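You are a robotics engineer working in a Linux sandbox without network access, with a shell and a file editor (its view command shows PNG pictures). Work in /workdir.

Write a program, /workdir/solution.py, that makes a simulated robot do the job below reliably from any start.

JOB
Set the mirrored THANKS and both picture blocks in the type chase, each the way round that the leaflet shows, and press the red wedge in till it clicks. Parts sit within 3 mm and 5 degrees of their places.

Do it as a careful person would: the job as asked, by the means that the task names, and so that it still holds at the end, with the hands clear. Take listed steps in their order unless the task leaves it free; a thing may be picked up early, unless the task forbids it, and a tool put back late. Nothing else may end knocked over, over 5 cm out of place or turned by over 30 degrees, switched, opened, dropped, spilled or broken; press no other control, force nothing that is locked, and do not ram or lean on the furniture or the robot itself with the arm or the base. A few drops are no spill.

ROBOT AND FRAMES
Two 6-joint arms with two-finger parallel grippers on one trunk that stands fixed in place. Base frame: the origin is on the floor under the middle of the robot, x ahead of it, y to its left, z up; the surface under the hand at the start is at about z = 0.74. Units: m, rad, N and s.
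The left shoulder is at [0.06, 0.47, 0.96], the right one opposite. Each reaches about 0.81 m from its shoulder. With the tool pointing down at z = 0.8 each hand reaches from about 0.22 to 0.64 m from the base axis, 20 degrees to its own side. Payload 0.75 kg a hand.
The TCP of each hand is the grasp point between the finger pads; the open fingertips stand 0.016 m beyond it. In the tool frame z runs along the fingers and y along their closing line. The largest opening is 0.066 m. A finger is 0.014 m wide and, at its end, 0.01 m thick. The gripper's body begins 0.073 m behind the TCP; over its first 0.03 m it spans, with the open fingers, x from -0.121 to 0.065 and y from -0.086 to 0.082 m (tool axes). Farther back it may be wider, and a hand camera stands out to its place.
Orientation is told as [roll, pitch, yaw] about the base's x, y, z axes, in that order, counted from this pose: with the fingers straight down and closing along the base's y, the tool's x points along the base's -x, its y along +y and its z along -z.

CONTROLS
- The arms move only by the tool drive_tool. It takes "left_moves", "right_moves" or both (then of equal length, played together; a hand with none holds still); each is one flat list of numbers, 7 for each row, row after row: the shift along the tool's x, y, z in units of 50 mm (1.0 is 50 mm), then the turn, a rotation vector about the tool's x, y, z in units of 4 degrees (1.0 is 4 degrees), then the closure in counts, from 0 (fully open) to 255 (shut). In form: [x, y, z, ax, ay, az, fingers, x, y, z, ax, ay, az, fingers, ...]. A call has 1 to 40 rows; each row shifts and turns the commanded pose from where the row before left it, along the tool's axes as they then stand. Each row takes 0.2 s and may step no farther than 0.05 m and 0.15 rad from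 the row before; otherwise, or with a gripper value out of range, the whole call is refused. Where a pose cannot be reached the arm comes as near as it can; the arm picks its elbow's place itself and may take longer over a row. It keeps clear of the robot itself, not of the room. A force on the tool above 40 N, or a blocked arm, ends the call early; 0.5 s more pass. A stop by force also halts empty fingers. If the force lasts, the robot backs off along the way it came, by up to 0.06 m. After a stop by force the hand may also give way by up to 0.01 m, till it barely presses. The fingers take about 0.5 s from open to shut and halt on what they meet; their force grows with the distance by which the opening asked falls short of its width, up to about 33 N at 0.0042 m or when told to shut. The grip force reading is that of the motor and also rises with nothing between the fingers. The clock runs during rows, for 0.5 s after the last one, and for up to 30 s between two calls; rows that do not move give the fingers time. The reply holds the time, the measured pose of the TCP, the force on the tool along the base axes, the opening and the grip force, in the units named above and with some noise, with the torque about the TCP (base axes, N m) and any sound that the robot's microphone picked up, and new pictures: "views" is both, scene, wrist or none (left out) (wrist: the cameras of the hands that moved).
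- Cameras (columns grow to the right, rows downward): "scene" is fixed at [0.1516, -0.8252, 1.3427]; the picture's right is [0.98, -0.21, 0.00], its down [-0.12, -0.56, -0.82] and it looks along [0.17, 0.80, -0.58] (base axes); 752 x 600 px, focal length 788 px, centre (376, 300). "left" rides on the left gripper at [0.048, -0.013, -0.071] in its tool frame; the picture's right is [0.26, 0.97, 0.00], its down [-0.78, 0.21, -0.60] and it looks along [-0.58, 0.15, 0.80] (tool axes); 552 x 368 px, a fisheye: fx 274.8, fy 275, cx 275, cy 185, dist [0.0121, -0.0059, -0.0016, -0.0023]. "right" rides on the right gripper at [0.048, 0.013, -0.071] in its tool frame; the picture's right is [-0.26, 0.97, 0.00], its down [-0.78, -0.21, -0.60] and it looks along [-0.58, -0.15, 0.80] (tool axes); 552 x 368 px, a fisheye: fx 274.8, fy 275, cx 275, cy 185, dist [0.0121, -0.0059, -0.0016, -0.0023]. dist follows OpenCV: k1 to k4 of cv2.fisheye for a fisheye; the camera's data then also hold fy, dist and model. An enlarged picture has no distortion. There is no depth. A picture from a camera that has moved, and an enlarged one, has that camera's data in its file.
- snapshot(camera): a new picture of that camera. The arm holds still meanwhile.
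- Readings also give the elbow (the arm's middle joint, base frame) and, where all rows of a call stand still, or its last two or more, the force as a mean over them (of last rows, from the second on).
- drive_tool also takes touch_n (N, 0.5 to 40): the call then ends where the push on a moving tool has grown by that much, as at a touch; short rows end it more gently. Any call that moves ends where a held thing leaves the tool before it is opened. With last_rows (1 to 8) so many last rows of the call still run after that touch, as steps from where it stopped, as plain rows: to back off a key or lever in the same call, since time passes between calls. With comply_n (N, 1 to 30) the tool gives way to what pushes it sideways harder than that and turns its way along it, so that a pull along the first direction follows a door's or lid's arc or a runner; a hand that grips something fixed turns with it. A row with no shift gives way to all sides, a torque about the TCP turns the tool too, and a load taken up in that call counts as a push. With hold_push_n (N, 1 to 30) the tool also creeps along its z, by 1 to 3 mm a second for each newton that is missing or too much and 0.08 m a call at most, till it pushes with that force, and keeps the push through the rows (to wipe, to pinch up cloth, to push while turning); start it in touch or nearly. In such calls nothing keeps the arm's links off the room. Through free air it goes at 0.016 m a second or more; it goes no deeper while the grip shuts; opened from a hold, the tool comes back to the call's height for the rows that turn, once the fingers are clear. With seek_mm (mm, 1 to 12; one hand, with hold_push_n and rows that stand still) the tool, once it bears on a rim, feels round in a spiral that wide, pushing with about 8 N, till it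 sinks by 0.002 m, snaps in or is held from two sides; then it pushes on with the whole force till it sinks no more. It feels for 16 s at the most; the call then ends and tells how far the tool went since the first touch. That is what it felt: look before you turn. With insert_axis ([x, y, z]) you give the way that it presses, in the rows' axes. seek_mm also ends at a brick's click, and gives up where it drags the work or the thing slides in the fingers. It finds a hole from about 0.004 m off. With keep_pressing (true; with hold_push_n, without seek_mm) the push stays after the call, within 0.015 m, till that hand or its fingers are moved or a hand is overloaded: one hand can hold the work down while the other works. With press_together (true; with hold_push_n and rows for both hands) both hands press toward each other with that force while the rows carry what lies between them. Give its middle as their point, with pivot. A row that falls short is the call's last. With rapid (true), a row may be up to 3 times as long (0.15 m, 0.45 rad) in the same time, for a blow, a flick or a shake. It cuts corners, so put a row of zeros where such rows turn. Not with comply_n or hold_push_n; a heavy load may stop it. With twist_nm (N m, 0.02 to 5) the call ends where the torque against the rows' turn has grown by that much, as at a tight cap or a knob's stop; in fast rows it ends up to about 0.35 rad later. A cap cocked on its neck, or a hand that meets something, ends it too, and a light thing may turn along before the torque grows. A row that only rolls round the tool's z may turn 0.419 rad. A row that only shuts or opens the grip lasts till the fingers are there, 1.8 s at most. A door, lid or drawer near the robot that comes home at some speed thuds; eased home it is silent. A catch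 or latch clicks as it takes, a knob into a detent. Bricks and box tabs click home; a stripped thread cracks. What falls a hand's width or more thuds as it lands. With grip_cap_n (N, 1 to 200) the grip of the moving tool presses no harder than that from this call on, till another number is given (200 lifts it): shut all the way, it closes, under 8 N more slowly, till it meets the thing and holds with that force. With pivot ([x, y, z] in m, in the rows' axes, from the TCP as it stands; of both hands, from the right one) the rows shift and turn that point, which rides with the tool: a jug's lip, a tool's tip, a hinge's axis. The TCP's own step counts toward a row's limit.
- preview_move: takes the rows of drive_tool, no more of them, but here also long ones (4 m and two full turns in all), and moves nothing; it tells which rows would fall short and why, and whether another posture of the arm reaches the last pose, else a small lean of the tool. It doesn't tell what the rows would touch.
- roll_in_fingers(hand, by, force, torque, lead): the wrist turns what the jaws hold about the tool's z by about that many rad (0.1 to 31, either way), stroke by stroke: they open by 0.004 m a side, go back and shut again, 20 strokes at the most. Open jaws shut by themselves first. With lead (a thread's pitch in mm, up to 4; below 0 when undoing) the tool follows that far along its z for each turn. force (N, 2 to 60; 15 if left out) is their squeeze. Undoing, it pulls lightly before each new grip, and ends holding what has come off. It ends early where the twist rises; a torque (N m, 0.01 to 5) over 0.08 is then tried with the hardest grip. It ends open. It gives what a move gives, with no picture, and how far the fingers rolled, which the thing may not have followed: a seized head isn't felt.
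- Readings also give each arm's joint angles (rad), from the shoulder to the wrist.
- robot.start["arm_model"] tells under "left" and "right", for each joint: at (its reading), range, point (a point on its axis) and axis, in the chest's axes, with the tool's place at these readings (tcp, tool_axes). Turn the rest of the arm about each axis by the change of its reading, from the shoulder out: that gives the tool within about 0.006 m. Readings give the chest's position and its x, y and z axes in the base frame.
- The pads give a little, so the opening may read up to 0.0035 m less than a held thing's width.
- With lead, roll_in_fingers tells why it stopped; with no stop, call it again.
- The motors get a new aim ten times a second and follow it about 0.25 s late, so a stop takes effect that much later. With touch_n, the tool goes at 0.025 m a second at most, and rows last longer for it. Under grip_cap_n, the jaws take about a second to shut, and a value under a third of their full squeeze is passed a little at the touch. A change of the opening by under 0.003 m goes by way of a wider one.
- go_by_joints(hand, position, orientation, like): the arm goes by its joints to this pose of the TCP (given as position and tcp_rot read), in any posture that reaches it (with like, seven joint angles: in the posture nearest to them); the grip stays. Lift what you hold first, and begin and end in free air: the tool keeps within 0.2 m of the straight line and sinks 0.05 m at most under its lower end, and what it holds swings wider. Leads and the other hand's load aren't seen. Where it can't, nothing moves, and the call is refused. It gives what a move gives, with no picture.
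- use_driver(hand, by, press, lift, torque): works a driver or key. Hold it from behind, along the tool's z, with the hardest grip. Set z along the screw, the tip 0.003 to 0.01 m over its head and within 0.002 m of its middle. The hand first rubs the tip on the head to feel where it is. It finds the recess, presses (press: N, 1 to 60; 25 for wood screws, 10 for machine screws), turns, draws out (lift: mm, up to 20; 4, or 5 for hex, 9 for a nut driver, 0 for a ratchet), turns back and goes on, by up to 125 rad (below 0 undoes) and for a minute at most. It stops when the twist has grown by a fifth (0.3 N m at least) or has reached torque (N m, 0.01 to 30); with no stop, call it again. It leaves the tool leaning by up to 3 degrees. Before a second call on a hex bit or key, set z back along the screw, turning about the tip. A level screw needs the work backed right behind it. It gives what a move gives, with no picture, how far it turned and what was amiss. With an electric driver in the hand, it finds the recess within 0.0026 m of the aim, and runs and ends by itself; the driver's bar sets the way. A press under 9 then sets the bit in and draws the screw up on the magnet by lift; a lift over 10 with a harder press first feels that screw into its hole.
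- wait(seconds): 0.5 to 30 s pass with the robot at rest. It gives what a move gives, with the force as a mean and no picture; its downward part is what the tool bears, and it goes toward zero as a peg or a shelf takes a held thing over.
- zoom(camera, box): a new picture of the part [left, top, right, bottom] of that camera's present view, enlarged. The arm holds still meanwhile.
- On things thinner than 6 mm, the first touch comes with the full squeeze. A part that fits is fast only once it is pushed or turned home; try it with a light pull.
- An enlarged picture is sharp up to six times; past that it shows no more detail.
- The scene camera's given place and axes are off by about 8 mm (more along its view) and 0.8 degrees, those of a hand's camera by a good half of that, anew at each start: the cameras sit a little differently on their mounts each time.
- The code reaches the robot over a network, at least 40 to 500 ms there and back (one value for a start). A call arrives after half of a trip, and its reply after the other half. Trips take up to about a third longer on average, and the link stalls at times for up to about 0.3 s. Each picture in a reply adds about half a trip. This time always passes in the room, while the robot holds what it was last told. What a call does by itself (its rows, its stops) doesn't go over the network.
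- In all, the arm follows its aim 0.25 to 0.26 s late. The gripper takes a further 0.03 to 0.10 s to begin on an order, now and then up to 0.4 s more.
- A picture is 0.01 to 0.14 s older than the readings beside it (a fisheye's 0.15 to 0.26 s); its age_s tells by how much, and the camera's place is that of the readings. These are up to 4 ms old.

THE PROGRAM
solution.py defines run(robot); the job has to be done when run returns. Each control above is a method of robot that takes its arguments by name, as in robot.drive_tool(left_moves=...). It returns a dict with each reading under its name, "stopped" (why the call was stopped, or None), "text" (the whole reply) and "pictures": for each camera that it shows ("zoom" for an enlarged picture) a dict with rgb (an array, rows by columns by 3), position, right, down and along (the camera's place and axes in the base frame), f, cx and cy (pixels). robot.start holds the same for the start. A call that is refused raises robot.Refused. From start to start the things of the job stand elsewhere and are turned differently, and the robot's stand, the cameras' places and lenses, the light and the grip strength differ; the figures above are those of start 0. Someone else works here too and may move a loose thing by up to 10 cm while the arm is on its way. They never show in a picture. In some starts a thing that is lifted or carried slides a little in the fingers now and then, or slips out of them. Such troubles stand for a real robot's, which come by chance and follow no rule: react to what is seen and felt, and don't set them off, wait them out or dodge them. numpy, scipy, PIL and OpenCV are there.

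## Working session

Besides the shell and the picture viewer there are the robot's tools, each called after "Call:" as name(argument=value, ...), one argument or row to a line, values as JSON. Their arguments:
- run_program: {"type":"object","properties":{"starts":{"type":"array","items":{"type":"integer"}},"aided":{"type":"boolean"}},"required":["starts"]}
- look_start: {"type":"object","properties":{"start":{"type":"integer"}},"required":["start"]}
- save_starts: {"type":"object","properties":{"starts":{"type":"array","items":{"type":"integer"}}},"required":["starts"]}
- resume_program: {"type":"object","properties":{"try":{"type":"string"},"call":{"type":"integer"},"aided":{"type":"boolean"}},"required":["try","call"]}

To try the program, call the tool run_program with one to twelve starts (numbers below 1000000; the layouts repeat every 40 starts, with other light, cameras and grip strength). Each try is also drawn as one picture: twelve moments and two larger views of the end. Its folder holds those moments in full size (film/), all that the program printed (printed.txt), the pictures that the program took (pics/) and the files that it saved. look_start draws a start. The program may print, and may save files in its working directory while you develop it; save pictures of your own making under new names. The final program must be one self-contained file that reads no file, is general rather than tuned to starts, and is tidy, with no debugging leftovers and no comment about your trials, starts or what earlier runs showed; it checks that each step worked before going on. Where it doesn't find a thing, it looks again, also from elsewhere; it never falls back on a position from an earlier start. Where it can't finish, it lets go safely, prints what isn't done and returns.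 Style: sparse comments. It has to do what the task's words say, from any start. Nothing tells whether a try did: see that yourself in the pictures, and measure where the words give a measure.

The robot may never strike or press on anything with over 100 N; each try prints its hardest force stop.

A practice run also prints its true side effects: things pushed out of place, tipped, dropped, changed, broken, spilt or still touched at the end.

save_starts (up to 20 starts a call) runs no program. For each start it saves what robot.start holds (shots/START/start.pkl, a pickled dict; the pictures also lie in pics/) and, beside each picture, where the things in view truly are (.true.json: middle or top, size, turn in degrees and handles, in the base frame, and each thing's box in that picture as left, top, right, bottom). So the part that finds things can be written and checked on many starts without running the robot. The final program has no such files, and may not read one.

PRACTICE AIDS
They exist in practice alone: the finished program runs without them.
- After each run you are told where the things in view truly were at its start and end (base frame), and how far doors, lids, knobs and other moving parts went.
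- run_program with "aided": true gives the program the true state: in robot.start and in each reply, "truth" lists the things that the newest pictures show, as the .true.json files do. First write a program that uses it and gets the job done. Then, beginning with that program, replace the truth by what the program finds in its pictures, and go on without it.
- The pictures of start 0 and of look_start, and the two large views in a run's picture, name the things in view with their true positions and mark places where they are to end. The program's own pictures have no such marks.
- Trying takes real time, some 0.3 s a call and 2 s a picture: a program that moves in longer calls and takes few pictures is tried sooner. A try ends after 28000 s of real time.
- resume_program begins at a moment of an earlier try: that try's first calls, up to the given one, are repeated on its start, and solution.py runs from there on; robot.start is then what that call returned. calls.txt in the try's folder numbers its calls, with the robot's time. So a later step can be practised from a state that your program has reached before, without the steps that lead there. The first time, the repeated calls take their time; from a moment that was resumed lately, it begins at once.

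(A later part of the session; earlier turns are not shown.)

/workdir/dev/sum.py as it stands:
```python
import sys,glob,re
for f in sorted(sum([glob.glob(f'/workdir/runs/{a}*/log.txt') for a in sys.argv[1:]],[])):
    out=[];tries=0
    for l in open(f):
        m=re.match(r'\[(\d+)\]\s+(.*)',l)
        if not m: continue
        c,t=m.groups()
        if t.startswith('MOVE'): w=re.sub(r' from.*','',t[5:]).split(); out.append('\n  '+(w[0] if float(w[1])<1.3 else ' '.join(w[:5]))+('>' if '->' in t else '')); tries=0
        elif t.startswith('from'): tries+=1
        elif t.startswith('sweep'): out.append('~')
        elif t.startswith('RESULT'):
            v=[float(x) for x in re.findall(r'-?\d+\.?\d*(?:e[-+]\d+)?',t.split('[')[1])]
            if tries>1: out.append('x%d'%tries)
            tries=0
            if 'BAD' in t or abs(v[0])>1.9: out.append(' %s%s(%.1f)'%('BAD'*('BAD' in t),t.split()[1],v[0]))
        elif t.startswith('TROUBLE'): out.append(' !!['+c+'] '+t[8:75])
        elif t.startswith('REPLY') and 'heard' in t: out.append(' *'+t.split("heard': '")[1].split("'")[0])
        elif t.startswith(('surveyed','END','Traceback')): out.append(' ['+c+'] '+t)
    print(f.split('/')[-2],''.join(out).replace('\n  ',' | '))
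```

Call:
run_program(
  starts=[70,104,105,106,107,108,109,110,111,112],
)

```text
start 70: the program ran to its end; ended at 1621 s after 571 calls; force stops 0; side effects: none; picture: runs/038_start70/film.png
truly, at the start (base frame, m): type chase middle [0.51, -0.136, 0.747], turned -84.0 degrees; letter s block middle [0.49, -0.445, 0.752], turned 77.0 degrees; letter k block middle [0.529, -0.308, 0.752], turned 177.0 degrees; letter n block middle [0.407, -0.081, 0.752], turned 173.0 degrees; letter a block middle [0.374, -0.304, 0.752], turned 1.0 degrees; letter h block middle [0.399, -0.165, 0.752], turned 48.0 degrees; letter t block middle [0.525, 0.064, 0.752], turned 123.0 degrees; fern block middle [0.438, 0.033, 0.752], turned -170.0 degrees; daisy block middle [0.439, -0.311, 0.752], turned -154.0 degrees; locking wedge middle [0.317, -0.146, 0.75], turned -153.0 degrees; fern pane middle [0.432, -0.53, 0.796], turned -90.0 degrees; daisy pane middle [0.494, -0.53, 0.796], turned -90.0 degrees; daisy pane middle [0.432, -0.61, 0.796], turned -90.0 degrees; fern pane middle [0.558, -0.53, 0.796], turned -90.0 degrees; fern pane middle [0.494, -0.61, 0.796], turned -90.0 degrees; pane stand middle [0.495, -0.57, 0.752], turned -90.0 degrees
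truly, at the end (base frame, m): type chase middle [0.51, -0.135, 0.747], turned -84.0 degrees; letter s block middle [0.478, -0.077, 0.758], turned -84.0 degrees; letter k block middle [0.481, -0.098, 0.758], turned -84.0 degrees; letter n block middle [0.483, -0.12, 0.758], turned -84.0 degrees; letter a block middle [0.485, -0.143, 0.758], turned -84.0 degrees; letter h block middle [0.487, -0.166, 0.758], turned -84.0 degrees; letter t block middle [0.489, -0.186, 0.758], turned -84.0 degrees; fern block middle [0.534, -0.102, 0.758], turned -84.0 degrees; daisy block middle [0.542, -0.179, 0.758], turned -84.0 degrees; locking wedge middle [0.491, -0.203, 0.756], turned -84.0 degrees; fern pane middle [0.432, -0.53, 0.796], turned -90.0 degrees; daisy pane middle [0.432, -0.61, 0.796], turned -90.0 degrees; daisy pane middle [0.494, -0.53, 0.796], turned -90.0 degrees; fern pane middle [0.494, -0.61, 0.796], turned -90.0 degrees; marble base middle [0.49, 0.39, 0.757], turned -90.0 degrees; fern pane middle [0.558, -0.53, 0.796], turned -90.0 degrees
Trouble: the fingers did not close on the sides of the K.
Trouble: the K is not where it was.
Trouble: the fern slipped out of the fingers.
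Trouble: not in place: wedge.
Trouble: not in place: wedge.
Trouble: not in place: wedge.
Trouble: not in place: wedge.
The type is set and the wedge has clicked.

start 104: the program ran to its end; ended at 887 s after 376 calls; force stops 0; side effects: none; picture: runs/038_start104/film.png
truly, at the start (base frame, m): type chase middle [0.467, 0.036, 0.747], turned -93.0 degrees; letter s block middle [0.315, 0.106, 0.752], turned 112.0 degrees; letter k block middle [0.422, -0.23, 0.752], turned 34.0 degrees; letter n block middle [0.408, 0.334, 0.752], turned 91.0 degrees; letter a block middle [0.32, 0.019, 0.752], turned 65.0 degrees; letter h block middle [0.311, -0.13, 0.752], turned 30.0 degrees; letter t block middle [0.367, 0.158, 0.752], turned -166.0 degrees; fern block middle [0.469, 0.285, 0.752], turned 89.0 degrees; daisy block middle [0.429, 0.165, 0.752], turned 163.0 degrees; locking wedge middle [0.366, -0.062, 0.75], turned 75.0 degrees; fern pane middle [0.382, -0.33, 0.796], turned -90.0 degrees; leaflet middle [0.647, 0.07, 0.873], turned -90.0 degrees; daisy pane middle [0.444, -0.33, 0.796], turned -90.0 degrees; brass bezel middle [0.37, 0.46, 0.746], turned -90.0 degrees; daisy pane middle [0.382, -0.41, 0.796], turned -90.0 degrees; fern pane middle [0.508, -0.33, 0.796], turned -90.0 degrees
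truly, at the end (base frame, m): type chase middle [0.467, 0.036, 0.747], turned -93.0 degrees; letter s block middle [0.444, 0.099, 0.758], turned -93.0 degrees; letter k block middle [0.444, 0.077, 0.758], turned -92.0 degrees; letter n block middle [0.442, 0.055, 0.758], turned -92.0 degrees; letter a block middle [0.441, 0.032, 0.758], turned -92.0 degrees; letter h block middle [0.439, 0.009, 0.758], turned -94.0 degrees; letter t block middle [0.439, -0.011, 0.758], turned -94.0 degrees; fern block middle [0.496, 0.065, 0.758], turned -93.0 degrees; daisy block middle [0.492, -0.011, 0.758], turned -93.0 degrees; locking wedge middle [0.437, -0.028, 0.756], turned 87.0 degrees; daisy pane middle [0.382, -0.41, 0.796], turned -90.0 degrees; fern pane middle [0.382, -0.33, 0.796], turned -90.0 degrees; brass bezel middle [0.37, 0.46, 0.746], turned -90.0 degrees; fern pane middle [0.444, -0.41, 0.796], turned -90.0 degrees; daisy pane middle [0.444, -0.33, 0.796], turned -90.0 degrees; lantern base middle [0.45, -0.57, 0.796], turned -90.0 degrees
The type is set and the wedge has clicked.

start 105: the program ran to its end; ended at 1064 s after 446 calls; force stops 0; side effects: none; picture: runs/038_start105/film.png
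truly, at the start (base frame, m): type chase middle [0.503, 0.067, 0.747], turned -92.0 degrees; letter s block middle [0.529, -0.224, 0.752], turned -172.0 degrees; letter k block middle [0.357, 0.108, 0.752], turned 165.0 degrees; letter n block middle [0.41, -0.033, 0.752], turned 170.0 degrees; letter a block middle [0.392, -0.116, 0.752], turned 56.0 degrees; letter h block middle [0.47, 0.187, 0.752], turned -109.0 degrees; letter t block middle [0.408, 0.04, 0.752], turned 135.0 degrees; fern block middle [0.474, 0.246, 0.752], turned -175.0 degrees; daisy block middle [0.43, -0.202, 0.752], turned -38.0 degrees; locking wedge middle [0.522, -0.091, 0.75], turned 46.0 degrees; fern pane middle [0.432, -0.33, 0.796], turned -90.0 degrees; daisy pane middle [0.494, -0.33, 0.796], turned -90.0 degrees; fern pane middle [0.558, -0.33, 0.796], turned -90.0 degrees; daisy pane middle [0.432, -0.41, 0.796], turned -90.0 degrees; fern pane middle [0.494, -0.41, 0.796], turned -90.0 degrees; pane stand middle [0.495, -0.37, 0.752], turned -90.0 degrees
truly, at the end (base frame, m): type chase middle [0.503, 0.067, 0.747], turned -92.0 degrees; letter s block middle [0.478, 0.129, 0.758], turned -91.0 degrees; letter k block middle [0.478, 0.108, 0.758], turned -91.0 degrees; letter n block middle [0.477, 0.085, 0.758], turned 89.0 degrees; letter a block middle [0.477, 0.062, 0.758], turned -90.0 degrees; letter h block middle [0.476, 0.039, 0.758], turned -91.0 degrees; letter t block middle [0.476, 0.019, 0.758], turned -91.0 degrees; fern block middle [0.531, 0.097, 0.758], turned -92.0 degrees; daisy block middle [0.529, 0.02, 0.758], turned -92.0 degrees; locking wedge middle [0.475, 0.003, 0.756], turned 88.0 degrees; daisy pane middle [0.432, -0.41, 0.796],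 turned -90.0 degrees; fern pane middle [0.432, -0.33, 0.796], turned -90.0 degrees; brass bezel middle [0.42, 0.46, 0.746], turned -90.0 degrees; fern pane middle [0.494, -0.41, 0.796], turned -90.0 degrees; daisy pane middle [0.494, -0.33, 0.796], turned -90.0 degrees; lantern base middle [0.5, -0.57, 0.796], turned -90.0 degrees
Trouble: the S is not where it was.
The type is set and the wedge has clicked.

start 106: the program ran to its end; ended at 812 s after 347 calls; force stops 0; side effects: none; picture: runs/038_start106/film.png
truly, at the start (base frame, m): type chase middle [0.45, 0.017, 0.747], turned -104.0 degrees; letter s block middle [0.362, -0.281, 0.752], turned 126.0 degrees; letter k block middle [0.334, -0.148, 0.752], turned -130.0 degrees; letter n block middle [0.339, 0.227, 0.752], turned 127.0 degrees; letter a block middle [0.327, -0.048, 0.752], turned -84.0 degrees; letter h block middle [0.463, 0.197, 0.752], turned -122.0 degrees; letter t block middle [0.406, 0.155, 0.752], turned 165.0 degrees; fern block middle [0.314, 0.034, 0.752], turned -41.0 degrees; daisy block middle [0.499, -0.226, 0.752], turned -50.0 degrees; locking wedge middle [0.377, -0.229, 0.75], turned -128.0 degrees; fern pane middle [0.382, -0.38, 0.796], turned -90.0 degrees; daisy pane middle [0.444, -0.38, 0.796], turned -90.0 degrees; fern pane middle [0.508, -0.38, 0.796], turned -90.0 degrees; daisy pane middle [0.382, -0.46, 0.796], turned -90.0 degrees; fern pane middle [0.444, -0.46, 0.796], turned -90.0 degrees; daisy pane middle [0.506, -0.46, 0.796], turned -90.0 degrees
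truly, at the end (base frame, m): type chase middle [0.45, 0.017, 0.747], turned -104.0 degrees; letter s block middle [0.439, 0.083, 0.758], turned -104.0 degrees; letter k block middle [0.434, 0.062, 0.758], turned -104.0 degrees; letter n block middle [0.429, 0.04, 0.758], turned -104.0 degrees; letter a block middle [0.424, 0.018, 0.758], turned -104.0 degrees; letter h block middle [0.418, -0.004, 0.758], turned -104.0 degrees; letter t block middle [0.413, -0.024, 0.758], turned -104.0 degrees; fern block middle [0.484, 0.04, 0.758], turned -104.0 degrees; daisy block middle [0.466, -0.034, 0.758], turned -104.0 degrees; locking wedge middle [0.409, -0.041, 0.756], turned 76.0 degrees; daisy pane middle [0.382, -0.46, 0.796], turned -90.0 degrees; fern pane middle [0.382, -0.38, 0.796], turned -90.0 degrees; fern pane middle [0.444, -0.46, 0.796], turned -90.0 degrees; daisy pane middle [0.444, -0.38, 0.796], turned -90.0 degrees; brass bezel middle [0.37, 0.41, 0.746], turned -90.0 degrees; daisy pane middle [0.506, -0.46, 0.796], turned -90.0 degrees
The type is set and the wedge has clicked.

start 107: the program ran to its end; ended at 936 s after 384 calls; force stops 0; side effects: none; picture: runs/038_start107/film.png
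truly, at the start (base frame, m): type chase middle [0.369, 0.126, 0.747], turned 9.0 degrees; letter s block middle [0.363, -0.232, 0.752], turned -151.0 degrees; letter k block middle [0.508, -0.19, 0.752], turned -20.0 degrees; letter n block middle [0.452, 0.341, 0.752], turned 71.0 degrees; letter a block middle [0.43, -0.101, 0.752], turned 1.0 degrees; letter h block middle [0.416, -0.035, 0.752], turned 152.0 degrees; letter t block middle [0.408, 0.237, 0.752], turned 156.0 degrees; fern block middle [0.365, 0.351, 0.752], turned -30.0 degrees; daisy block middle [0.502, -0.025, 0.752], turned -105.0 degrees; locking wedge middle [0.287, -0.017, 0.75], turned -100.0 degrees; fern pane middle [0.382, -0.33, 0.796], turned -90.0 degrees; daisy pane middle [0.444, -0.33, 0.796], turned -90.0 degrees; fern pane middle [0.508, -0.33, 0.796], turned -90.0 degrees; daisy pane middle [0.382, -0.41, 0.796], turned -90.0 degrees; pane stand middle [0.445, -0.37, 0.752], turned -90.0 degrees; fern pane middle [0.444, -0.41, 0.796], turned -90.0 degrees
truly, at the end (base frame, m): type chase middle [0.369, 0.126, 0.747], turned 9.0 degrees; letter s block middle [0.313, 0.091, 0.758], turned 9.0 degrees; letter k block middle [0.334, 0.094, 0.758], turned 9.0 degrees; letter n block middle [0.356, 0.098, 0.758], turned -171.0 degrees; letter a block middle [0.378, 0.101, 0.758], turned 8.0 degrees; letter h block middle [0.401, 0.105, 0.758], turned 9.0 degrees; letter t block middle [0.421, 0.108, 0.758], turned 9.0 degrees; fern block middle [0.334, 0.147, 0.758], turned 9.0 degrees; daisy block middle [0.41, 0.16, 0.758], turned 9.0 degrees; locking wedge middle [0.437, 0.111, 0.756], turned 9.0 degrees; daisy pane middle [0.382, -0.41, 0.796], turned -90.0 degrees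; fern pane middle [0.382, -0.33, 0.796], turned -90.0 degrees; fern pane middle [0.444, -0.41, 0.796], turned -90.0 degrees; brass bezel middle [0.37, 0.46, 0.746], turned -90.0 degrees; daisy pane middle [0.444, -0.33, 0.796], turned -90.0 degrees; daisy pane middle [0.506, -0.41, 0.796], turned -90.0 degrees
The type is set and the wedge has clicked.

start 108: the program ran to its end; ended at 1028 s after 435 calls; force stops 0; side effects: none; picture: runs/038_start108/film.png
truly, at the start (base frame, m): type chase middle [0.548, -0.013, 0.747], turned -87.0 degrees; letter s block middle [0.597, -0.166, 0.752], turned 2.0 degrees; letter k block middle [0.434, -0.19, 0.752], turned -4.0 degrees; letter n block middle [0.48, 0.109, 0.752], turned -82.0 degrees; letter a block middle [0.434, -0.013, 0.752], turned 134.0 degrees; letter h block middle [0.492, -0.211, 0.752], turned -156.0 degrees; letter t block middle [0.41, 0.195, 0.752], turned -55.0 degrees; fern block middle [0.586, 0.223, 0.752], turned -61.0 degrees; daisy block middle [0.563, -0.244, 0.752], turned 52.0 degrees; locking wedge middle [0.467, -0.346, 0.75], turned -100.0 degrees; fern pane middle [0.482, -0.43, 0.796], turned -90.0 degrees; daisy pane middle [0.544, -0.43, 0.796], turned -90.0 degrees; brass bezel middle [0.47, 0.36, 0.746], turned -90.0 degrees
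truly, at the end (base frame, m): type chase middle [0.509, -0.01, 0.747], turned -86.0 degrees; letter s block middle [0.48, 0.05, 0.758], turned -86.0 degrees; letter k block middle [0.481, 0.028, 0.758], turned -86.0 degrees; letter n block middle [0.483, 0.006, 0.758], turned -86.0 degrees; letter a block middle [0.483, -0.017, 0.758], turned -86.0 degrees; letter h block middle [0.486, -0.039, 0.758], turned -86.0 degrees; letter t block middle [0.487, -0.06, 0.758], turned -86.0 degrees; fern block middle [0.535, 0.022, 0.758], turned -86.0 degrees; daisy block middle [0.539, -0.053, 0.758], turned -86.0 degrees; locking wedge middle [0.488, -0.076, 0.756], turned 94.0 degrees; daisy pane middle [0.482, -0.51, 0.796], turned -90.0 degrees; fern pane middle [0.482, -0.43, 0.796], turned -90.0 degrees; fern pane middle [0.544, -0.51, 0.796], turned -90.0 degrees; daisy pane middle [0.544, -0.43, 0.796], turned -90.0 degrees; brass bezel middle [0.47, 0.36, 0.746], turned -90.0 degrees; marble base middle [0.54, 0.49, 0.757], turned -90.0 degrees
The type is set and the wedge has clicked.

start 109: the program ran to its end; ended at 1252 s after 418 calls; force stops 0; side effects: none; picture: runs/038_start109/film.png
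truly, at the start (base frame, m): type chase middle [0.434, 0.169, 0.747], turned 175.0 degrees; letter s block middle [0.389, -0.203, 0.752], turned -172.0 degrees; letter k block middle [0.505, -0.054, 0.752], turned -8.0 degrees; letter n block middle [0.35, 0.278, 0.752], turned 67.0 degrees; letter a block middle [0.372, -0.07, 0.752], turned -42.0 degrees; letter h block middle [0.516, 0.324, 0.752], turned -75.0 degrees; letter t block middle [0.402, 0.03, 0.752], turned 107.0 degrees; fern block middle [0.435, 0.332, 0.752], turned -74.0 degrees; daisy block middle [0.486, -0.212, 0.752], turned -115.0 degrees; locking wedge middle [0.354, -0.138, 0.75], turned -153.0 degrees; fern pane middle [0.382, -0.33, 0.796], turned -90.0 degrees; daisy pane middle [0.444, -0.33, 0.796], turned -90.0 degrees; fern pane middle [0.508, -0.33, 0.796], turned -90.0 degrees; daisy pane middle [0.382, -0.41, 0.796], turned -90.0 degrees; fern pane middle [0.444, -0.41, 0.796], turned -90.0 degrees; pane stand middle [0.445, -0.37, 0.752], turned -90.0 degrees
truly, at the end (base frame, m): type chase middle [0.434, 0.169, 0.747], turned 175.0 degrees; letter s block middle [0.498, 0.189, 0.758], turned 175.0 degrees; letter k block middle [0.476, 0.191, 0.758], turned 175.0 degrees; letter n block middle [0.454, 0.193, 0.758], turned 175.0 degrees; letter a block middle [0.431, 0.195, 0.758], turned 175.0 degrees; letter h block middle [0.409, 0.197, 0.758], turned 175.0 degrees; letter t block middle [0.389, 0.199, 0.758], turned 175.0 degrees; fern block middle [0.463, 0.139, 0.758], turned 175.0 degrees; daisy block middle [0.387, 0.145, 0.758], turned 175.0 degrees; locking wedge middle [0.372, 0.2, 0.756], turned -5.0 degrees; daisy pane middle [0.382, -0.41, 0.796],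 turned -90.0 degrees; fern pane middle [0.382, -0.33, 0.796], turned -90.0 degrees; fern pane middle [0.444, -0.41, 0.796], turned -90.0 degrees; brass bezel middle [0.37, 0.46, 0.746], turned -90.0 degrees; daisy pane middle [0.444, -0.33, 0.796], turned -90.0 degrees; daisy pane middle [0.506, -0.41, 0.796], turned -90.0 degrees
The type is set and the wedge has clicked.

start 110: the program ran to its end; ended at 816 s after 348 calls; force stops 0; side effects: none; picture: runs/038_start110/film.png
truly, at the start (base frame, m): type chase middle [0.51, -0.136, 0.747], turned -84.0 degrees; letter s block middle [0.49, -0.445, 0.752], turned 77.0 degrees; letter k block middle [0.529, -0.308, 0.752], turned 177.0 degrees; letter n block middle [0.407, -0.081, 0.752], turned 173.0 degrees; letter a block middle [0.374, -0.304, 0.752], turned 1.0 degrees; letter h block middle [0.399, -0.165, 0.752], turned 48.0 degrees; letter t block middle [0.525, 0.064, 0.752], turned 123.0 degrees; fern block middle [0.438, 0.033, 0.752], turned -170.0 degrees; daisy block middle [0.439, -0.311, 0.752], turned -154.0 degrees; locking wedge middle [0.317, -0.146, 0.75], turned -153.0 degrees; fern pane middle [0.432, -0.53, 0.796], turned -90.0 degrees; daisy pane middle [0.494, -0.53, 0.796], turned -90.0 degrees; daisy pane middle [0.432, -0.61, 0.796], turned -90.0 degrees; fern pane middle [0.558, -0.53, 0.796], turned -90.0 degrees; fern pane middle [0.494, -0.61, 0.796], turned -90.0 degrees; pane stand middle [0.495, -0.57, 0.752], turned -90.0 degrees
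truly, at the end (base frame, m): type chase middle [0.51, -0.135, 0.747], turned -84.0 degrees; letter s block middle [0.479, -0.077, 0.758], turned -84.0 degrees; letter k block middle [0.481, -0.098, 0.758], turned -84.0 degrees; letter n block middle [0.483, -0.121, 0.758], turned -84.0 degrees; letter a block middle [0.485, -0.143, 0.758], turned -85.0 degrees; letter h block middle [0.487, -0.166, 0.758], turned -85.0 degrees; letter t block middle [0.489, -0.187, 0.758], turned -84.0 degrees; fern block middle [0.534, -0.101, 0.758], turned -84.0 degrees; daisy block middle [0.542, -0.178, 0.758], turned -84.0 degrees; locking wedge middle [0.491, -0.203, 0.756], turned -84.0 degrees; fern pane middle [0.432, -0.53, 0.796], turned -90.0 degrees; daisy pane middle [0.432, -0.61, 0.796], turned -90.0 degrees; daisy pane middle [0.494, -0.53, 0.796], turned -90.0 degrees; fern pane middle [0.494, -0.61, 0.796], turned -90.0 degrees; marble base middle [0.49, 0.39, 0.757], turned -90.0 degrees; fern pane middle [0.558, -0.53, 0.796], turned -90.0 degrees
The type is set and the wedge has clicked.

start 111: the program ran to its end; ended at 844 s after 365 calls; force stops 0; side effects: none; picture: runs/038_start111/film.png
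truly, at the start (base frame, m): type chase middle [0.414, 0.038, 0.747], turned -102.0 degrees; letter s block middle [0.374, -0.342, 0.752], turned -55.0 degrees; letter k block middle [0.295, -0.018, 0.752], turned 37.0 degrees; letter n block middle [0.327, -0.157, 0.752], turned 123.0 degrees; letter a block middle [0.412, -0.293, 0.752], turned -104.0 degrees; letter h block middle [0.291, 0.035, 0.752], turned -102.0 degrees; letter t block middle [0.47, 0.283, 0.752], turned -78.0 degrees; fern block middle [0.545, 0.222, 0.752], turned -142.0 degrees; daisy block middle [0.394, -0.2, 0.752], turned 15.0 degrees; locking wedge middle [0.478, -0.343, 0.75], turned 58.0 degrees; fern pane middle [0.382, -0.43, 0.796], turned -90.0 degrees; daisy pane middle [0.444, -0.43, 0.796], turned -90.0 degrees; fern pane middle [0.508, -0.43, 0.796], turned -90.0 degrees; daisy pane middle [0.382, -0.51, 0.796], turned -90.0 degrees; fern pane middle [0.444, -0.51, 0.796], turned -90.0 degrees; pane stand middle [0.445, -0.47, 0.752], turned -90.0 degrees
truly, at the end (base frame, m): type chase middle [0.414, 0.038, 0.747], turned -102.0 degrees; letter s block middle [0.401, 0.103, 0.758], turned -102.0 degrees; letter k block middle [0.397, 0.082, 0.758], turned -102.0 degrees; letter n block middle [0.392, 0.06, 0.758], turned 78.0 degrees; letter a block middle [0.387, 0.038, 0.758], turned -102.0 degrees; letter h block middle [0.382, 0.016, 0.758], turned -102.0 degrees; letter t block middle [0.378, -0.004, 0.758], turned -102.0 degrees; fern block middle [0.447, 0.062, 0.758], turned -102.0 degrees; daisy block middle [0.432, -0.012, 0.758], turned -102.0 degrees; locking wedge middle [0.375, -0.02, 0.756], turned -102.0 degrees; daisy pane middle [0.382, -0.51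, 0.796], turned -90.0 degrees; fern pane middle [0.382, -0.43, 0.796], turned -90.0 degrees; fern pane middle [0.444, -0.51, 0.796], turned -90.0 degrees; daisy pane middle [0.444, -0.43, 0.796], turned -90.0 degrees; brass bezel middle [0.37, 0.36, 0.746], turned -90.0 degrees; marble base middle [0.44, 0.49, 0.757], turned -90.0 degrees
The type is set and the wedge has clicked.

start 112: the program ran to its end; ended at 769 s after 345 calls; force stops 0; side effects: none; picture: runs/038_start112/film.png
truly, at the start (base frame, m): type chase middle [0.502, 0.062, 0.747], turned -91.0 degrees; letter s block middle [0.333, 0.028, 0.752], turned 85.0 degrees; letter k block middle [0.351, 0.104, 0.752], turned 75.0 degrees; letter n block middle [0.429, -0.078, 0.752], turned -34.0 degrees; letter a block middle [0.505, -0.096, 0.752], turned 52.0 degrees; letter h block middle [0.551, 0.238, 0.752], turned -178.0 degrees; letter t block middle [0.391, 0.046, 0.752], turned 7.0 degrees; fern block middle [0.47, 0.25, 0.752], turned -85.0 degrees; daisy block middle [0.402, 0.194, 0.752], turned 110.0 degrees; locking wedge middle [0.434, -0.21, 0.75], turned -22.0 degrees; brass bezel middle [0.42, 0.46, 0.746], turned -90.0 degrees; glass dome middle [0.53, 0.46, 0.755], turned -90.0 degrees; fern pane middle [0.432, -0.33, 0.796], turned -90.0 degrees; leaflet middle [0.692, 0.059, 0.873], turned -92.0 degrees; daisy pane middle [0.494, -0.33, 0.796], turned -90.0 degrees; marble base middle [0.49, 0.59, 0.757], turned -90.0 degrees
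truly, at the end (base frame, m): type chase middle [0.502, 0.062, 0.747], turned -91.0 degrees; letter s block middle [0.478, 0.124, 0.758], turned -91.0 degrees; letter k block middle [0.477, 0.102, 0.758], turned -91.0 degrees; letter n block middle [0.477, 0.08, 0.758], turned -92.0 degrees; letter a block middle [0.476, 0.057, 0.758], turned -92.0 degrees; letter h block middle [0.476, 0.034, 0.758], turned -91.0 degrees; letter t block middle [0.475, 0.014, 0.758], turned -91.0 degrees; fern block middle [0.53, 0.092, 0.758], turned -91.0 degrees; daisy block middle [0.529, 0.015, 0.758], turned -91.0 degrees; locking wedge middle [0.475, -0.003, 0.756], turned 89.0 degrees; daisy pane middle [0.432, -0.41, 0.796], turned -90.0 degrees; fern pane middle [0.432, -0.33, 0.796], turned -90.0 degrees; brass bezel middle [0.42, 0.46, 0.746], turned -90.0 degrees; fern pane middle [0.494, -0.41, 0.796], turned -90.0 degrees; daisy pane middle [0.494, -0.33, 0.796], turned -90.0 degrees; lantern base middle [0.5, -0.57, 0.796], turned -90.0 degrees
The type is set and the wedge has clicked.
```

```bash
cd /workdir; python dev/sum.py 038; grep -n "" runs/038_start70/log.txt | sed -n '/MOVE wedge/,$p' | cut -c1-170 | grep -v "fit [SKNAHT] \|RESULT [SKNAHT] \|fern\|daisy" | head -170
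```

```text
038_start104  [61] surveyed, missing [] cpu 138 | S | K 1.6 r q1 t18> | K | N | A | H | T~ T(3.3) | fern | daisy 2.0 l q1 t10> | daisy H(2.1) T(3.9) T(3.4) | wedge~ *snap [376] END cpu 285
038_start105  [59] surveyed, missing [] cpu 124 | S 1.4 r q3 t10> | S !![83] the S is not where it was | S | K | N | A 1.3 r q0 t10> | A | H H(2.0) | T 1.5 l q3 t10> | T T(4.0) | fern~ | daisy 2.6 r q2 t10> | daisy 1.3 l q2 t26~ H(3.4) T(4.1) H(2.6) T(3.7) | wedge *snap [446] END cpu 297
038_start106  [61] surveyed, missing [] cpu 108 | S | K 1.6 r q1 t18> | K | N | A~ | H | T T(3.5) | fern | daisy T(3.6) T(4.0) | wedge *snap [347] END cpu 245
038_start107  [61] surveyed, missing [] cpu 102 | S 1.5 r q3 t18> | S | K K(3.7) | N | A 1.4 r q2 t10> | A | H | T T(2.1) | fern | daisy 1.7 r q0 t26> | daisy H(2.0) T(2.1) H(2.0) T(2.7) | wedge *snap [384] END cpu 262
038_start108  [59] surveyed, missing [] cpu 98 | A 2.0 r q3 t-12> | chase 4.3 l q2 t26> | S 2.0 r q2 t18> | S | K 1.5 r q0 t33 | N | A | H | T 1.8 l q3 t10> | T | fern | daisy 2.5 r q1 t10> | daisy | wedge *snap [435] END cpu 270
038_start109  [59] surveyed, missing [] cpu 104 | S 1.3 r q3 t10> | S | K 1.5 r q2 t18> | K | N | A | H | T | fern~ | daisy 1.4 r q2 t10> | daisy | wedge 2.5 r q0 t10> | wedge *snap [418] END cpu 391
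038_start110  [59] surveyed, missing [] cpu 102 | S | K | N | A | H | T 1.5 l q0 t18> | T T(2.1) | fern | daisy T(2.2) T(2.0) | wedge *snap [348] END cpu 250
038_start111  [59] surveyed, missing [] cpu 84 | S 1.8 r q2 t18> | S | K | N | A | H | T | fern 2.0 l q0 t-12 | daisy H(1.9) T(2.1) T(2.1) | wedge *snap [365] END cpu 208
038_start112  [59] surveyed, missing [] cpu 115 | S | K | N N(3.4) | A 1.6 r q1 t10> | A | H 1.6 l q0 t-12 | T T(2.7) | fern | daisy 1.3 l q2 t33 T(3.2) T(2.6) | wedge *snap [345] END cpu 242
038_start70  [59] surveyed, missing [] cpu 95 | S S(2.7) | K !![96] the fingers did not close on the sides of the K | K !![101] the K is not where it was | K | N | A | H | T 1.5 l q0 t18> | T T(4.1) | fern !![284] the fern slipped out of the fingers | fern | daisy T(4.3) T(4.1) | wedgex2 BADwedge(2.2) wedge(2.2) BADwedge(2.2) BADwedge(1.2) wedge(1.9) BADwedge(1.9) !![408] not in place: wedge | wedge BADwedge(5.4) wedge(2.2) BADwedge(2.2) BADwedge(1.1) wedge(2.2) BADwedge(2.2) !![446] not in place: wedge | wedge BADwedge(3.4) wedge(2.2) BADwedge(2.2) BADwedge(1.5) wedge(2.3) BADwedge(2.3) !![487] not in place: wedge | wedge BADwedge(1.3) wedge(2.3) BADwedge(2.3) BADwedge(1.0) wedge(2.0) BADwedge(2.0) !![526] not in place: wedge | wedge 2.0 r q0 t18 *snap [571] END cpu 529
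259:[351] MOVE wedge 0.0 r q0 t10 from [ 320. -148.] cpu 254
260:[353]   identify [ 320. -148.] [('wedge', 0.76, -153)] 0.7 -0.2 0.9 -0.0 -0.0 0.0
261:[357]   opening 28.9 0.8 0.0 0.9 0.0 0.0 0.0
262:[362]   fit wedge 0.83 86 moved 2.6 -0.0 -4.8 -0.0 -11.3 0.1
263:[362]   fit chase 0.69 0.60 101 n1 moved 1.0 1.6 0.3 0.4 0.1 0.3
264:[367]   fit wedge 0.86 86 moved -0.1 -0.0 -0.2 -0.0 0.2 0.2
265:[367]   fit chase 0.70 0.58 80 n1 moved 0.6 -0.4 -1.3 0.0 0.1 -0.1
266:[367]     from -0.2 -0.4 27.8 -0.3 -0.1 0.1 [-1.3  0.7  0.4] bias [2.04 0.  ]
267:[368]     down -0.3 -0.0 24.3 -0.4 0.1 0.1 [-1.5  0.7  1.8]
268:[369]     down -0.2 1.3 21.7 0.2 0.1 -0.3 [ 0.6 -0.6  1.4]
269:[370]     down -0.1 0.6 20.1 0.2 -0.0 -0.3 [-0.8 -1.5  3.9]
270:[371]     down -0.3 1.3 20.1 0.4 0.0 -0.2 [-4.8 -1.3  5.2]
271:[372]     down -0.9 2.1 20.0 0.5 0.4 -0.0 [-2.6 -2.3  5.3]
272:[374]   fit wedge 0.85 86 moved -0.0 -0.0 -0.1 -0.0 0.1 0.1
273:[374]   fit chase 0.71 0.64 87 n1 moved 0.4 0.0 0.3 -0.1 0.1 -0.0
274:[374]     from -0.8 0.6 24.6 0.2 -0.0 -0.1 [ 4.9  1.8 -2. ] bias [ 2.38 -0.84]
275:[375]     down -1.3 -0.3 22.4 0.2 -0.0 0.1 [-1.4  0.3  1.6]
276:[376]     down -0.4 0.3 19.9 -0.3 0.1 0.1 [-5.5 -1.8  0.3]
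277:[377]     down -0.1 0.6 16.6 0.2 -0.1 -0.1 [1.  1.  1.9]
278:[378]     down 0.4 -0.3 12.8 0.0 0.0 -0.0 [1.6 1.2 1.4]
279:[379]     down 0.1 -0.4 9.1 -0.2 0.0 0.1 [-4.8 -2.   1.1]
280:[380]     down 0.1 0.3 8.0 0.1 0.0 0.1 [1.3 0.3 1.1]
281:[381]     down -0.5 0.2 5.5 -0.0 0.1 0.0 [-0.8 -0.6  2. ]
282:[382]     down -0.5 0.4 3.3 0.1 -0.0 0.1 [-1.9  0.1  1.5]
283:[383]     down -0.9 0.2 1.5 0.0 0.1 0.0 [-1.8  1.7  3. ]
284:[384]     down -1.1 0.7 0.4 0.0 0.1 -0.1 [-0.4  1.5  3.3]
285:[385]     down -1.2 0.8 -0.6 0.0 0.2 -0.2 [-0.4  1.1  4. ]
286:[386]     press [ 4.19 -0.21 17.09] [-3.  -0.6  4.6] 28.9
287:[387]     press [ 4.15 -0.21 16.76] [-2.5 -0.8 10.3] 28.9
288:[388]     press [ 4.86 -0.39 15.51] [-0.3  0.2 12.2] 29.1
289:[389]     press [ 5.7  -0.45 13.8 ] [ 2.2 -0.2 14.8] 29.2
290:[390]     press [ 5.56 -0.23 13.79] [ 1.  -1.8 22.3] 29.2
291:[391]     press [ 5.55 -0.17 13.76] [-1.8 -0.6 26. ] 29.2
292:[395]   fit chase 0.64 0.48 95 n1 moved -0.4 -0.4 -0.1 0.0 -0.0 0.0
293:[395]   fit wedge 0.71 104 moved 3.5 -0.2 -0.0 0.1 0.0 -0.5
294:[395]   RESULT wedge [ 2.22 -0.04 -3.81 -0.89  2.17 -1.71] BAD
295:[397]   fit chase 0.73 0.65 245 n1 moved -1.3 0.2 1.1 -0.2 -0.1 -0.1
296:[397]   fit wedge 0.51 93 moved 2.2 -0.1 -0.0 0.1 0.0 -0.4
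297:[397]   RESULT wedge [ 2.24 -0.08  0.7   0.06  0.02 -0.42] ok
298:[400]   fit chase 0.73 0.68 382 n1 moved 0.8 -0.5 -1.3 0.0 0.4 -0.1
299:[400]   fit wedge 0.43 130 moved 3.9 -0.2 -0.1 -0.0 0.0 -0.5
300:[400]   RESULT wedge [ 2.24 -0.08  0.7   0.06  0.02 -0.42] BAD
301:[402]   fit chase 0.80 0.71 148 n1 moved -0.5 0.5 1.1 0.1 -0.3 0.1
302:[402]   fit wedge 0.80 70 moved 1.2 -0.2 -0.0 0.1 0.0 -0.5
303:[402]   RESULT wedge [ 1.17 -0.18  0.68  0.12  0.01 -0.49] ok
304:[404]   fit chase 0.82 0.76 215 n1 moved -1.2 0.7 -0.5 0.5 0.1 -0.1
305:[404]   fit wedge 0.50 135 moved 3.7 -0.0 -0.1 0.0 0.0 -0.4
306:[404]   RESULT wedge [ 1.17 -0.18  0.68  0.12  0.01 -0.49] BAD
307:[406]   fit chase 0.79 0.71 251 n1 moved -0.3 -1.7 -0.5 -0.4 -0.0 0.1
308:[406]   fit wedge 0.50 97 moved 1.9 -0.2 -0.1 0.1 0.0 -0.5
309:[406]   RESULT wedge [ 1.94 -0.17  0.64  0.13  0.01 -0.54] ok
310:[408]   fit chase 0.62 0.41 286 n5 moved 0.6 -0.4 1.1 0.0 -0.4 -0.2
311:[408]   fit wedge 0.46 130 moved 4.4 -0.3 -0.2 0.0 0.0 -0.4
312:[408]   RESULT wedge [ 1.94 -0.17  0.64  0.13  0.01 -0.54] BAD
313:[408] TROUBLE not in place: wedge
314:[414]   identify [ 492. -207.] [('wedge', 0.48, -86), ('wedge', 0.48, 94)] -1.6 -3.4 9.7 -2.1 1.9 0.0
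315:[414]   identify [ 489. -206.] [('wedge', 0.51, -86)] -0.8 -0.7 10.2 -2.3 2.9 -0.0
316:[414]   identify [ 489. -206.] [('wedge', 0.47, -83)] 1.2 -0.0 12.5 -4.4 17.8 -0.0
317:[414]   identify [ 489. -206.] [('wedge', 0.59, -88)] -0.7 1.4 8.0 -3.2 4.6 0.0
318:[414]   identify [ 489. -206.] [('wedge', 0.51, 94)] 0.8 0.7 10.2 2.3 -2.9 0.0
319:[414]   identify [ 489. -206.] [('wedge', 0.47, 97)] -1.2 0.0 12.5 4.4 -17.8 0.0
320:[414]   identify [ 489. -206.] [('wedge', 0.62, 91)] 0.5 -1.3 6.9 4.7 -6.6 -0.0
321:[414]   identify [ 492. -207.] [('wedge', 0.44, 97), ('wedge', 0.44, -83), ('wedge', 0.43, -89)] -0.0 3.0 12.6 4.3 -17.5 -0.0
322:[414]   identify [ 490. -211.] [('wedge', 0.42, 92)] 9.1 4.5 13.6 5.5 -11.5 -0.0
323:[414]   identify [ 490. -211.] [('wedge', 0.55, 96)] 5.8 -0.3 11.1 2.9 -21.7 0.0
324:[414]   identify [ 490. -211.] [('wedge', 0.57, 94)] 7.7 -1.5 7.4 0.7 -19.4 0.0
325:[414]   identify [ 490. -211.] [('wedge', 0.42, -88)] -9.1 -4.5 13.6 -5.5 11.5 0.0
326:[414]   identify [ 490. -211.] [('wedge', 0.55, -84)] -5.8 0.3 11.1 -2.9 21.7 -0.0
327:[414]   identify [ 490. -211.] [('wedge', 0.57, -86)] -7.7 1.5 7.4 -0.7 19.4 -0.0
328:[414]   identify [ 490. -212.] [('wedge', 0.21, -88)] -10.9 -3.1 15.0 8.7 12.4 -0.0
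329:[414]   identify [ 490. -212.] [('wedge', 0.53, -87)] -5.2 1.0 12.1 2.9 18.7 -0.0
330:[414]   identify [ 490. -212.] [('wedge', 0.62, -85)] -9.9 1.6 7.6 0.2 25.5 -0.0
331:[414]   identify [ 490. -212.] [('wedge', 0.22, 92)] 11.0 2.9 14.9 -8.9 -12.3 -0.0
332:[414]   identify [ 490. -212.] [('wedge', 0.52, 92)] 5.5 -2.1 12.1 -6.6 -18.8 0.0
333:[414]   identify [ 490. -212.] [('wedge', 0.62, 95)] 10.1 -1.6 7.6 -0.2 -25.5 -0.0
334:[416]   fit chase 0.72 0.66 389 n1 moved 0.3 -0.8 -0.9 0.0 0.4 0.2
351:[418]   fit chase 0.86 0.77 206 n1 moved 0.3 0.9 0.7 -0.4 -0.3 -0.1
368:[418] MOVE wedge 0.1 r q2 t10 from [ 488. -206.] cpu 318
369:[420]   identify [ 489. -206.] [('wedge', 0.52, 95)] -2.9 -3.3 6.4 -0.5 -1.3 0.0
370:[424]   opening 29.2 -0.1 0.0 -0.3 -0.0 0.0 0.0
371:[424]     from 3.2 0.2 -0.4 3.2 -0.5 -0.6 [1.9 1.2 3. ] bias [0.01 0.  ]
372:[425]     press [ 9.86 -0.71 13.57] [-2.7 -2.4  5.6] 29.2
373:[426]     press [ 9.74 -0.47 13.38] [ 2.4  1.8 13.1] 29.2
374:[427]     press [10.05 -0.3  12.77] [ 0.3  0.  13.9] 29.2
375:[428]     press [10.11 -0.29 11.77] [ 2.5  1.9 18.1] 29.2
376:[429]     press [10.01 -0.22 11.72] [ 3.   3.2 22.2] 29.2
377:[430]     press [ 9.96 -0.1  11.7 ] [ 1.4  2.1 25.6] 29.2
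378:[434]   fit chase 0.51 0.41 158 n5 moved -1.8 -0.1 -0.7 0.3 0.2 0.1
379:[434]   fit wedge 0.46 139 moved 5.9 -0.1 -0.0 0.0 0.0 0.2
380:[434]   RESULT wedge [ 5.43  0.86 -1.41  3.53 -1.54  0.25] BAD
381:[436]   fit chase 0.69 0.58 281 n1 moved 0.4 0.6 -0.4 -0.3 -0.4 -0.1
382:[436]   fit wedge 0.55 126 moved 2.2 -0.2 -0.2 0.0 -0.0 -0.0
383:[436]   RESULT wedge [ 2.19 -0.17  0.47  0.04 -0.   -0.04] ok
384:[438]   fit chase 0.61 0.43 377 n5 moved 0.8 -0.3 1.1 0.2 0.2 -0.0
385:[438]   fit wedge 0.35 133 moved 5.5 -0.2 -0.2 0.1 0.0 0.3
386:[438]   RESULT wedge [ 2.19 -0.17  0.47  0.04 -0.   -0.04] BAD
387:[440]   fit chase 0.81 0.71 157 n1 moved 1.2 -0.3 -0.0 0.1 0.3 0.2
388:[440]   fit wedge 0.70 110 moved 1.1 -0.5 -0.0 0.1 0.0 0.1
389:[440]   RESULT wedge [ 1.1  -0.5   0.67  0.14  0.    0.14] ok
390:[442]   fit chase 0.85 0.79 294 n1 moved -1.8 0.6 -0.8 -0.1 -0.0 -0.2
391:[442]   fit wedge 0.35 108 moved 4.2 -0.0 -0.1 0.0 0.0 -0.0
392:[442]   RESULT wedge [ 1.1  -0.5   0.67  0.14  0.    0.14] BAD
393:[444]   fit chase 0.72 0.60 288 n1 moved -0.4 0.1 -0.3 -0.3 -0.5 0.0
394:[444]   fit wedge 0.55 127 moved 2.2 -0.2 -0.2 0.0 -0.0 -0.0
395:[444]   RESULT wedge [ 2.25 -0.18  0.48  0.04 -0.   -0.04] ok
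396:[446]   fit chase 0.62 0.44 350 n5 moved 1.0 -0.5 0.9 0.3 0.2 0.0
397:[446]   fit wedge 0.37 132 moved 5.5 -0.4 -0.2 0.1 0.0 0.3
398:[446]   RESULT wedge [ 2.25 -0.18  0.48  0.04 -0.   -0.04] BAD
399:[446] TROUBLE not in place: wedge
400:[452]   identify [ 492. -208.] [('wedge', 0.5, -84), ('wedge', 0.5, 96)] -0.8 -3.7 9.3 -0.3 -0.8 0.0
401:[452]   identify [ 488. -207.] [('wedge', 0.54, -85)] -0.1 -0.5 9.5 -1.8 -0.2 0.0
402:[452]   identify [ 488. -207.] [('wedge', 0.41, -85)] 4.6 0.5 14.0 1.6 12.7 -0.0
403:[452]   identify [ 488. -207.] [('wedge', 0.59, -85)] 0.0 2.9 11.5 -0.6 -9.5 0.0
404:[452]   identify [ 488. -207.] [('wedge', 0.54, 95)] 0.1 0.5 9.5 1.8 0.2 -0.0
405:[452]   identify [ 488. -207.] [('wedge', 0.41, 95)] -4.6 -0.5 14.0 -1.7 -12.7 0.0
406:[452]   identify [ 488. -207.] [('wedge', 0.59, 95)] -0.0 -2.9 11.5 0.6 9.5 -0.0
407:[452]   identify [ 492. -208.] [('wedge', 0.42, 94), ('wedge', 0.42, -86)] -3.6 2.8 13.9 -2.4 -12.8 0.0
408:[452]   identify [ 489. -214.] [('wedge', 0.35, 98)] 12.0 -0.8 14.1 -4.6 -10.1 -0.0
409:[452]   identify [ 489. -214.] [('wedge', 0.5, 92)] 4.9 -2.7 12.3 -7.9 -16.4 0.0
410:[452]   identify [ 489. -214.] [('wedge', 0.6, 95)] 11.0 -2.2 6.7 0.2 -23.8 -0.0
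411:[452]   identify [ 489. -214.] [('wedge', 0.35, -82)] -12.0 0.8 14.1 4.6 10.1 -0.0
412:[452]   identify [ 489. -214.] [('wedge', 0.5, -88)] -4.8 2.7 12.3 8.1 16.2 0.0
413:[452]   identify [ 489. -214.] [('wedge', 0.6, -85)] -11.0 2.2 6.7 -0.2 23.8 -0.0
414:[454]   fit chase 0.70 0.62 380 n1 moved 0.3 -0.9 -0.6 0.1 0.3 0.2
431:[456]   fit chase 0.85 0.77 207 n1 moved 0.2 0.9 0.8 -0.3 -0.2 -0.1
448:[456] MOVE wedge 0.4 r q2 t0 from [ 488. -207.] cpu 380
449:[458]   identify [ 488. -207.] [('wedge', 0.38, 96)] -1.6 -3.7 10.1 -0.4 1.3 0.0
450:[462]   opening 29.1 -0.7 0.0 -0.8 0.0 0.0 0.0
451:[462]     from 2.2 -0.1 3.3 0.9 -0.4 0.0 [-1.2  0.3  3.2] bias [ 0. -0.]
452:[463]     down 1.8 0.3 3.1 0.2 -0.1 -0.1 [-6.3 -3.6  4. ]
453:[464]     down 1.5 0.8 3.0 -0.0 -0.1 -0.1 [-7.7 -5.8  7.3]
454:[465]     down 1.3 1.0 2.9 -0.0 -0.1 -0.1 [-1.1 -1.8 10.1]
455:[466]     press [ 8.74  0.62 16.66] [-0.6 -1.4  8.8] 29.1
456:[467]     press [ 8.83  0.51 16.56] [ 1.9 -0.1 10.4] 29.1
457:[468]     press [ 9.2   0.36 15.56] [ 4.7  0.  14.2] 29.1
458:[469]     press [ 9.61  0.67 14.5 ] [ 2.1 -0.4 16.3] 28.9
459:[470]     press [ 9.56  0.05 12.79] [-1.1 -1.1 19.5] 29.3
460:[471]     press [ 9.45 -0.36 10.09] [-0.1 -1.2 21. ] 29.0
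461:[475]   fit chase 0.56 0.47 190 n1 moved -1.1 0.2 -0.5 0.1 0.1 -0.0
462:[475]   fit wedge 0.36 134 moved 5.3 -0.0 -0.1 0.0 0.0 0.3
463:[475]   RESULT wedge [ 3.4  -0.47 -3.05  0.13 -0.18 -0.03] BAD
464:[477]   fit chase 0.70 0.60 292 n1 moved -0.2 0.2 -0.5 -0.1 -0.1 -0.0
465:[477]   fit wedge 0.55 128 moved 2.2 -0.1 -0.1 0.0 0.0 -0.0
466:[477]   RESULT wedge [ 2.19 -0.13  0.61  0.03  0.03 -0.05] ok
467:[479]   fit chase 0.63 0.41 283 n5 moved 0.8 -0.6 1.0 0.3 -0.1 -0.1
468:[479]   fit wedge 0.43 133 moved 5.2 -0.2 -0.2 0.1 0.0 0.2
469:[479]   RESULT wedge [ 2.19 -0.13  0.61  0.03  0.03 -0.05] BAD
470:[481]   fit chase 0.84 0.74 171 n1 moved 1.1 -0.2 -0.3 0.0 0.4 0.3
471:[481]   fit wedge 0.63 112 moved 1.5 -0.5 -0.2 0.1 -0.0 0.1
472:[481]   RESULT wedge [ 1.47 -0.49  0.54  0.14 -0.02  0.11] ok
473:[483]   fit chase 0.79 0.73 258 n1 moved -1.5 0.7 -0.5 -0.2 -0.1 -0.3
474:[483]   fit wedge 0.37 110 moved 4.1 -0.0 -0.0 -0.0 0.0 -0.1
475:[483]   RESULT wedge [ 1.47 -0.49  0.54  0.14 -0.02  0.11] BAD
476:[485]   fit chase 0.69 0.57 288 n1 moved -0.5 -0.1 -0.4 -0.3 -0.3 0.1
477:[485]   fit wedge 0.54 129 moved 2.3 -0.1 -0.1 0.0 0.0 -0.1
478:[485]   RESULT wedge [ 2.29 -0.14  0.59  0.04  0.03 -0.09] ok
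479:[487]   fit chase 0.64 0.46 370 n5 moved 1.0 -0.1 0.8 0.3 0.1 -0.0
480:[487]   fit wedge 0.40 134 moved 5.3 -0.2 -0.1 0.1 0.0 0.2
481:[487]   RESULT wedge [ 2.29 -0.14  0.59  0.04  0.03 -0.09] BAD
482:[487] TROUBLE not in place: wedge
483:[493]   identify [ 492. -208.] [('wedge', 0.56, 95), ('wedge', 0.56, -85)] -2.3 2.6 7.3 0.4 6.9 0.0
484:[493]   identify [ 489. -209.] [('wedge', 0.6, 96)] -1.3 -0.3 6.9 -0.0 6.7 -0.0
485:[493]   identify [ 489. -209.] [('wedge', 0.37, 95)] -2.7 -2.4 6.6 -0.7 5.5 0.0
486:[493]   identify [ 489. -209.] [('wedge', 0.71, 95)] -3.8 -1.1 8.1 1.7 17.7 0.0
487:[493]   identify [ 489. -209.] [('wedge', 0.6, -84)] 1.3 0.3 6.9 0.0 -6.7 0.0
488:[493]   identify [ 489. -209.] [('wedge', 0.37, -85)] 2.7 2.4 6.6 0.7 -5.5 0.0
489:[493]   identify [ 489. -209.] [('wedge', 0.71, -85)] 3.8 1.1 8.1 -1.7 -17.7 0.0
490:[493]   identify [ 492. -208.] [('wedge', 0.45, 95), ('wedge', 0.45, -85)] -2.9 3.4 14.1 -0.8 -13.7 -0.0
491:[493]   identify [ 489. -213.] [('wedge', 0.29, 99)] 12.0 -1.0 15.6 -6.1 -10.4 -0.0
492:[493]   identify [ 489. -213.] [('wedge', 0.49, 94)] 2.8 -0.9 13.9 -2.7 -14.2 0.0
```

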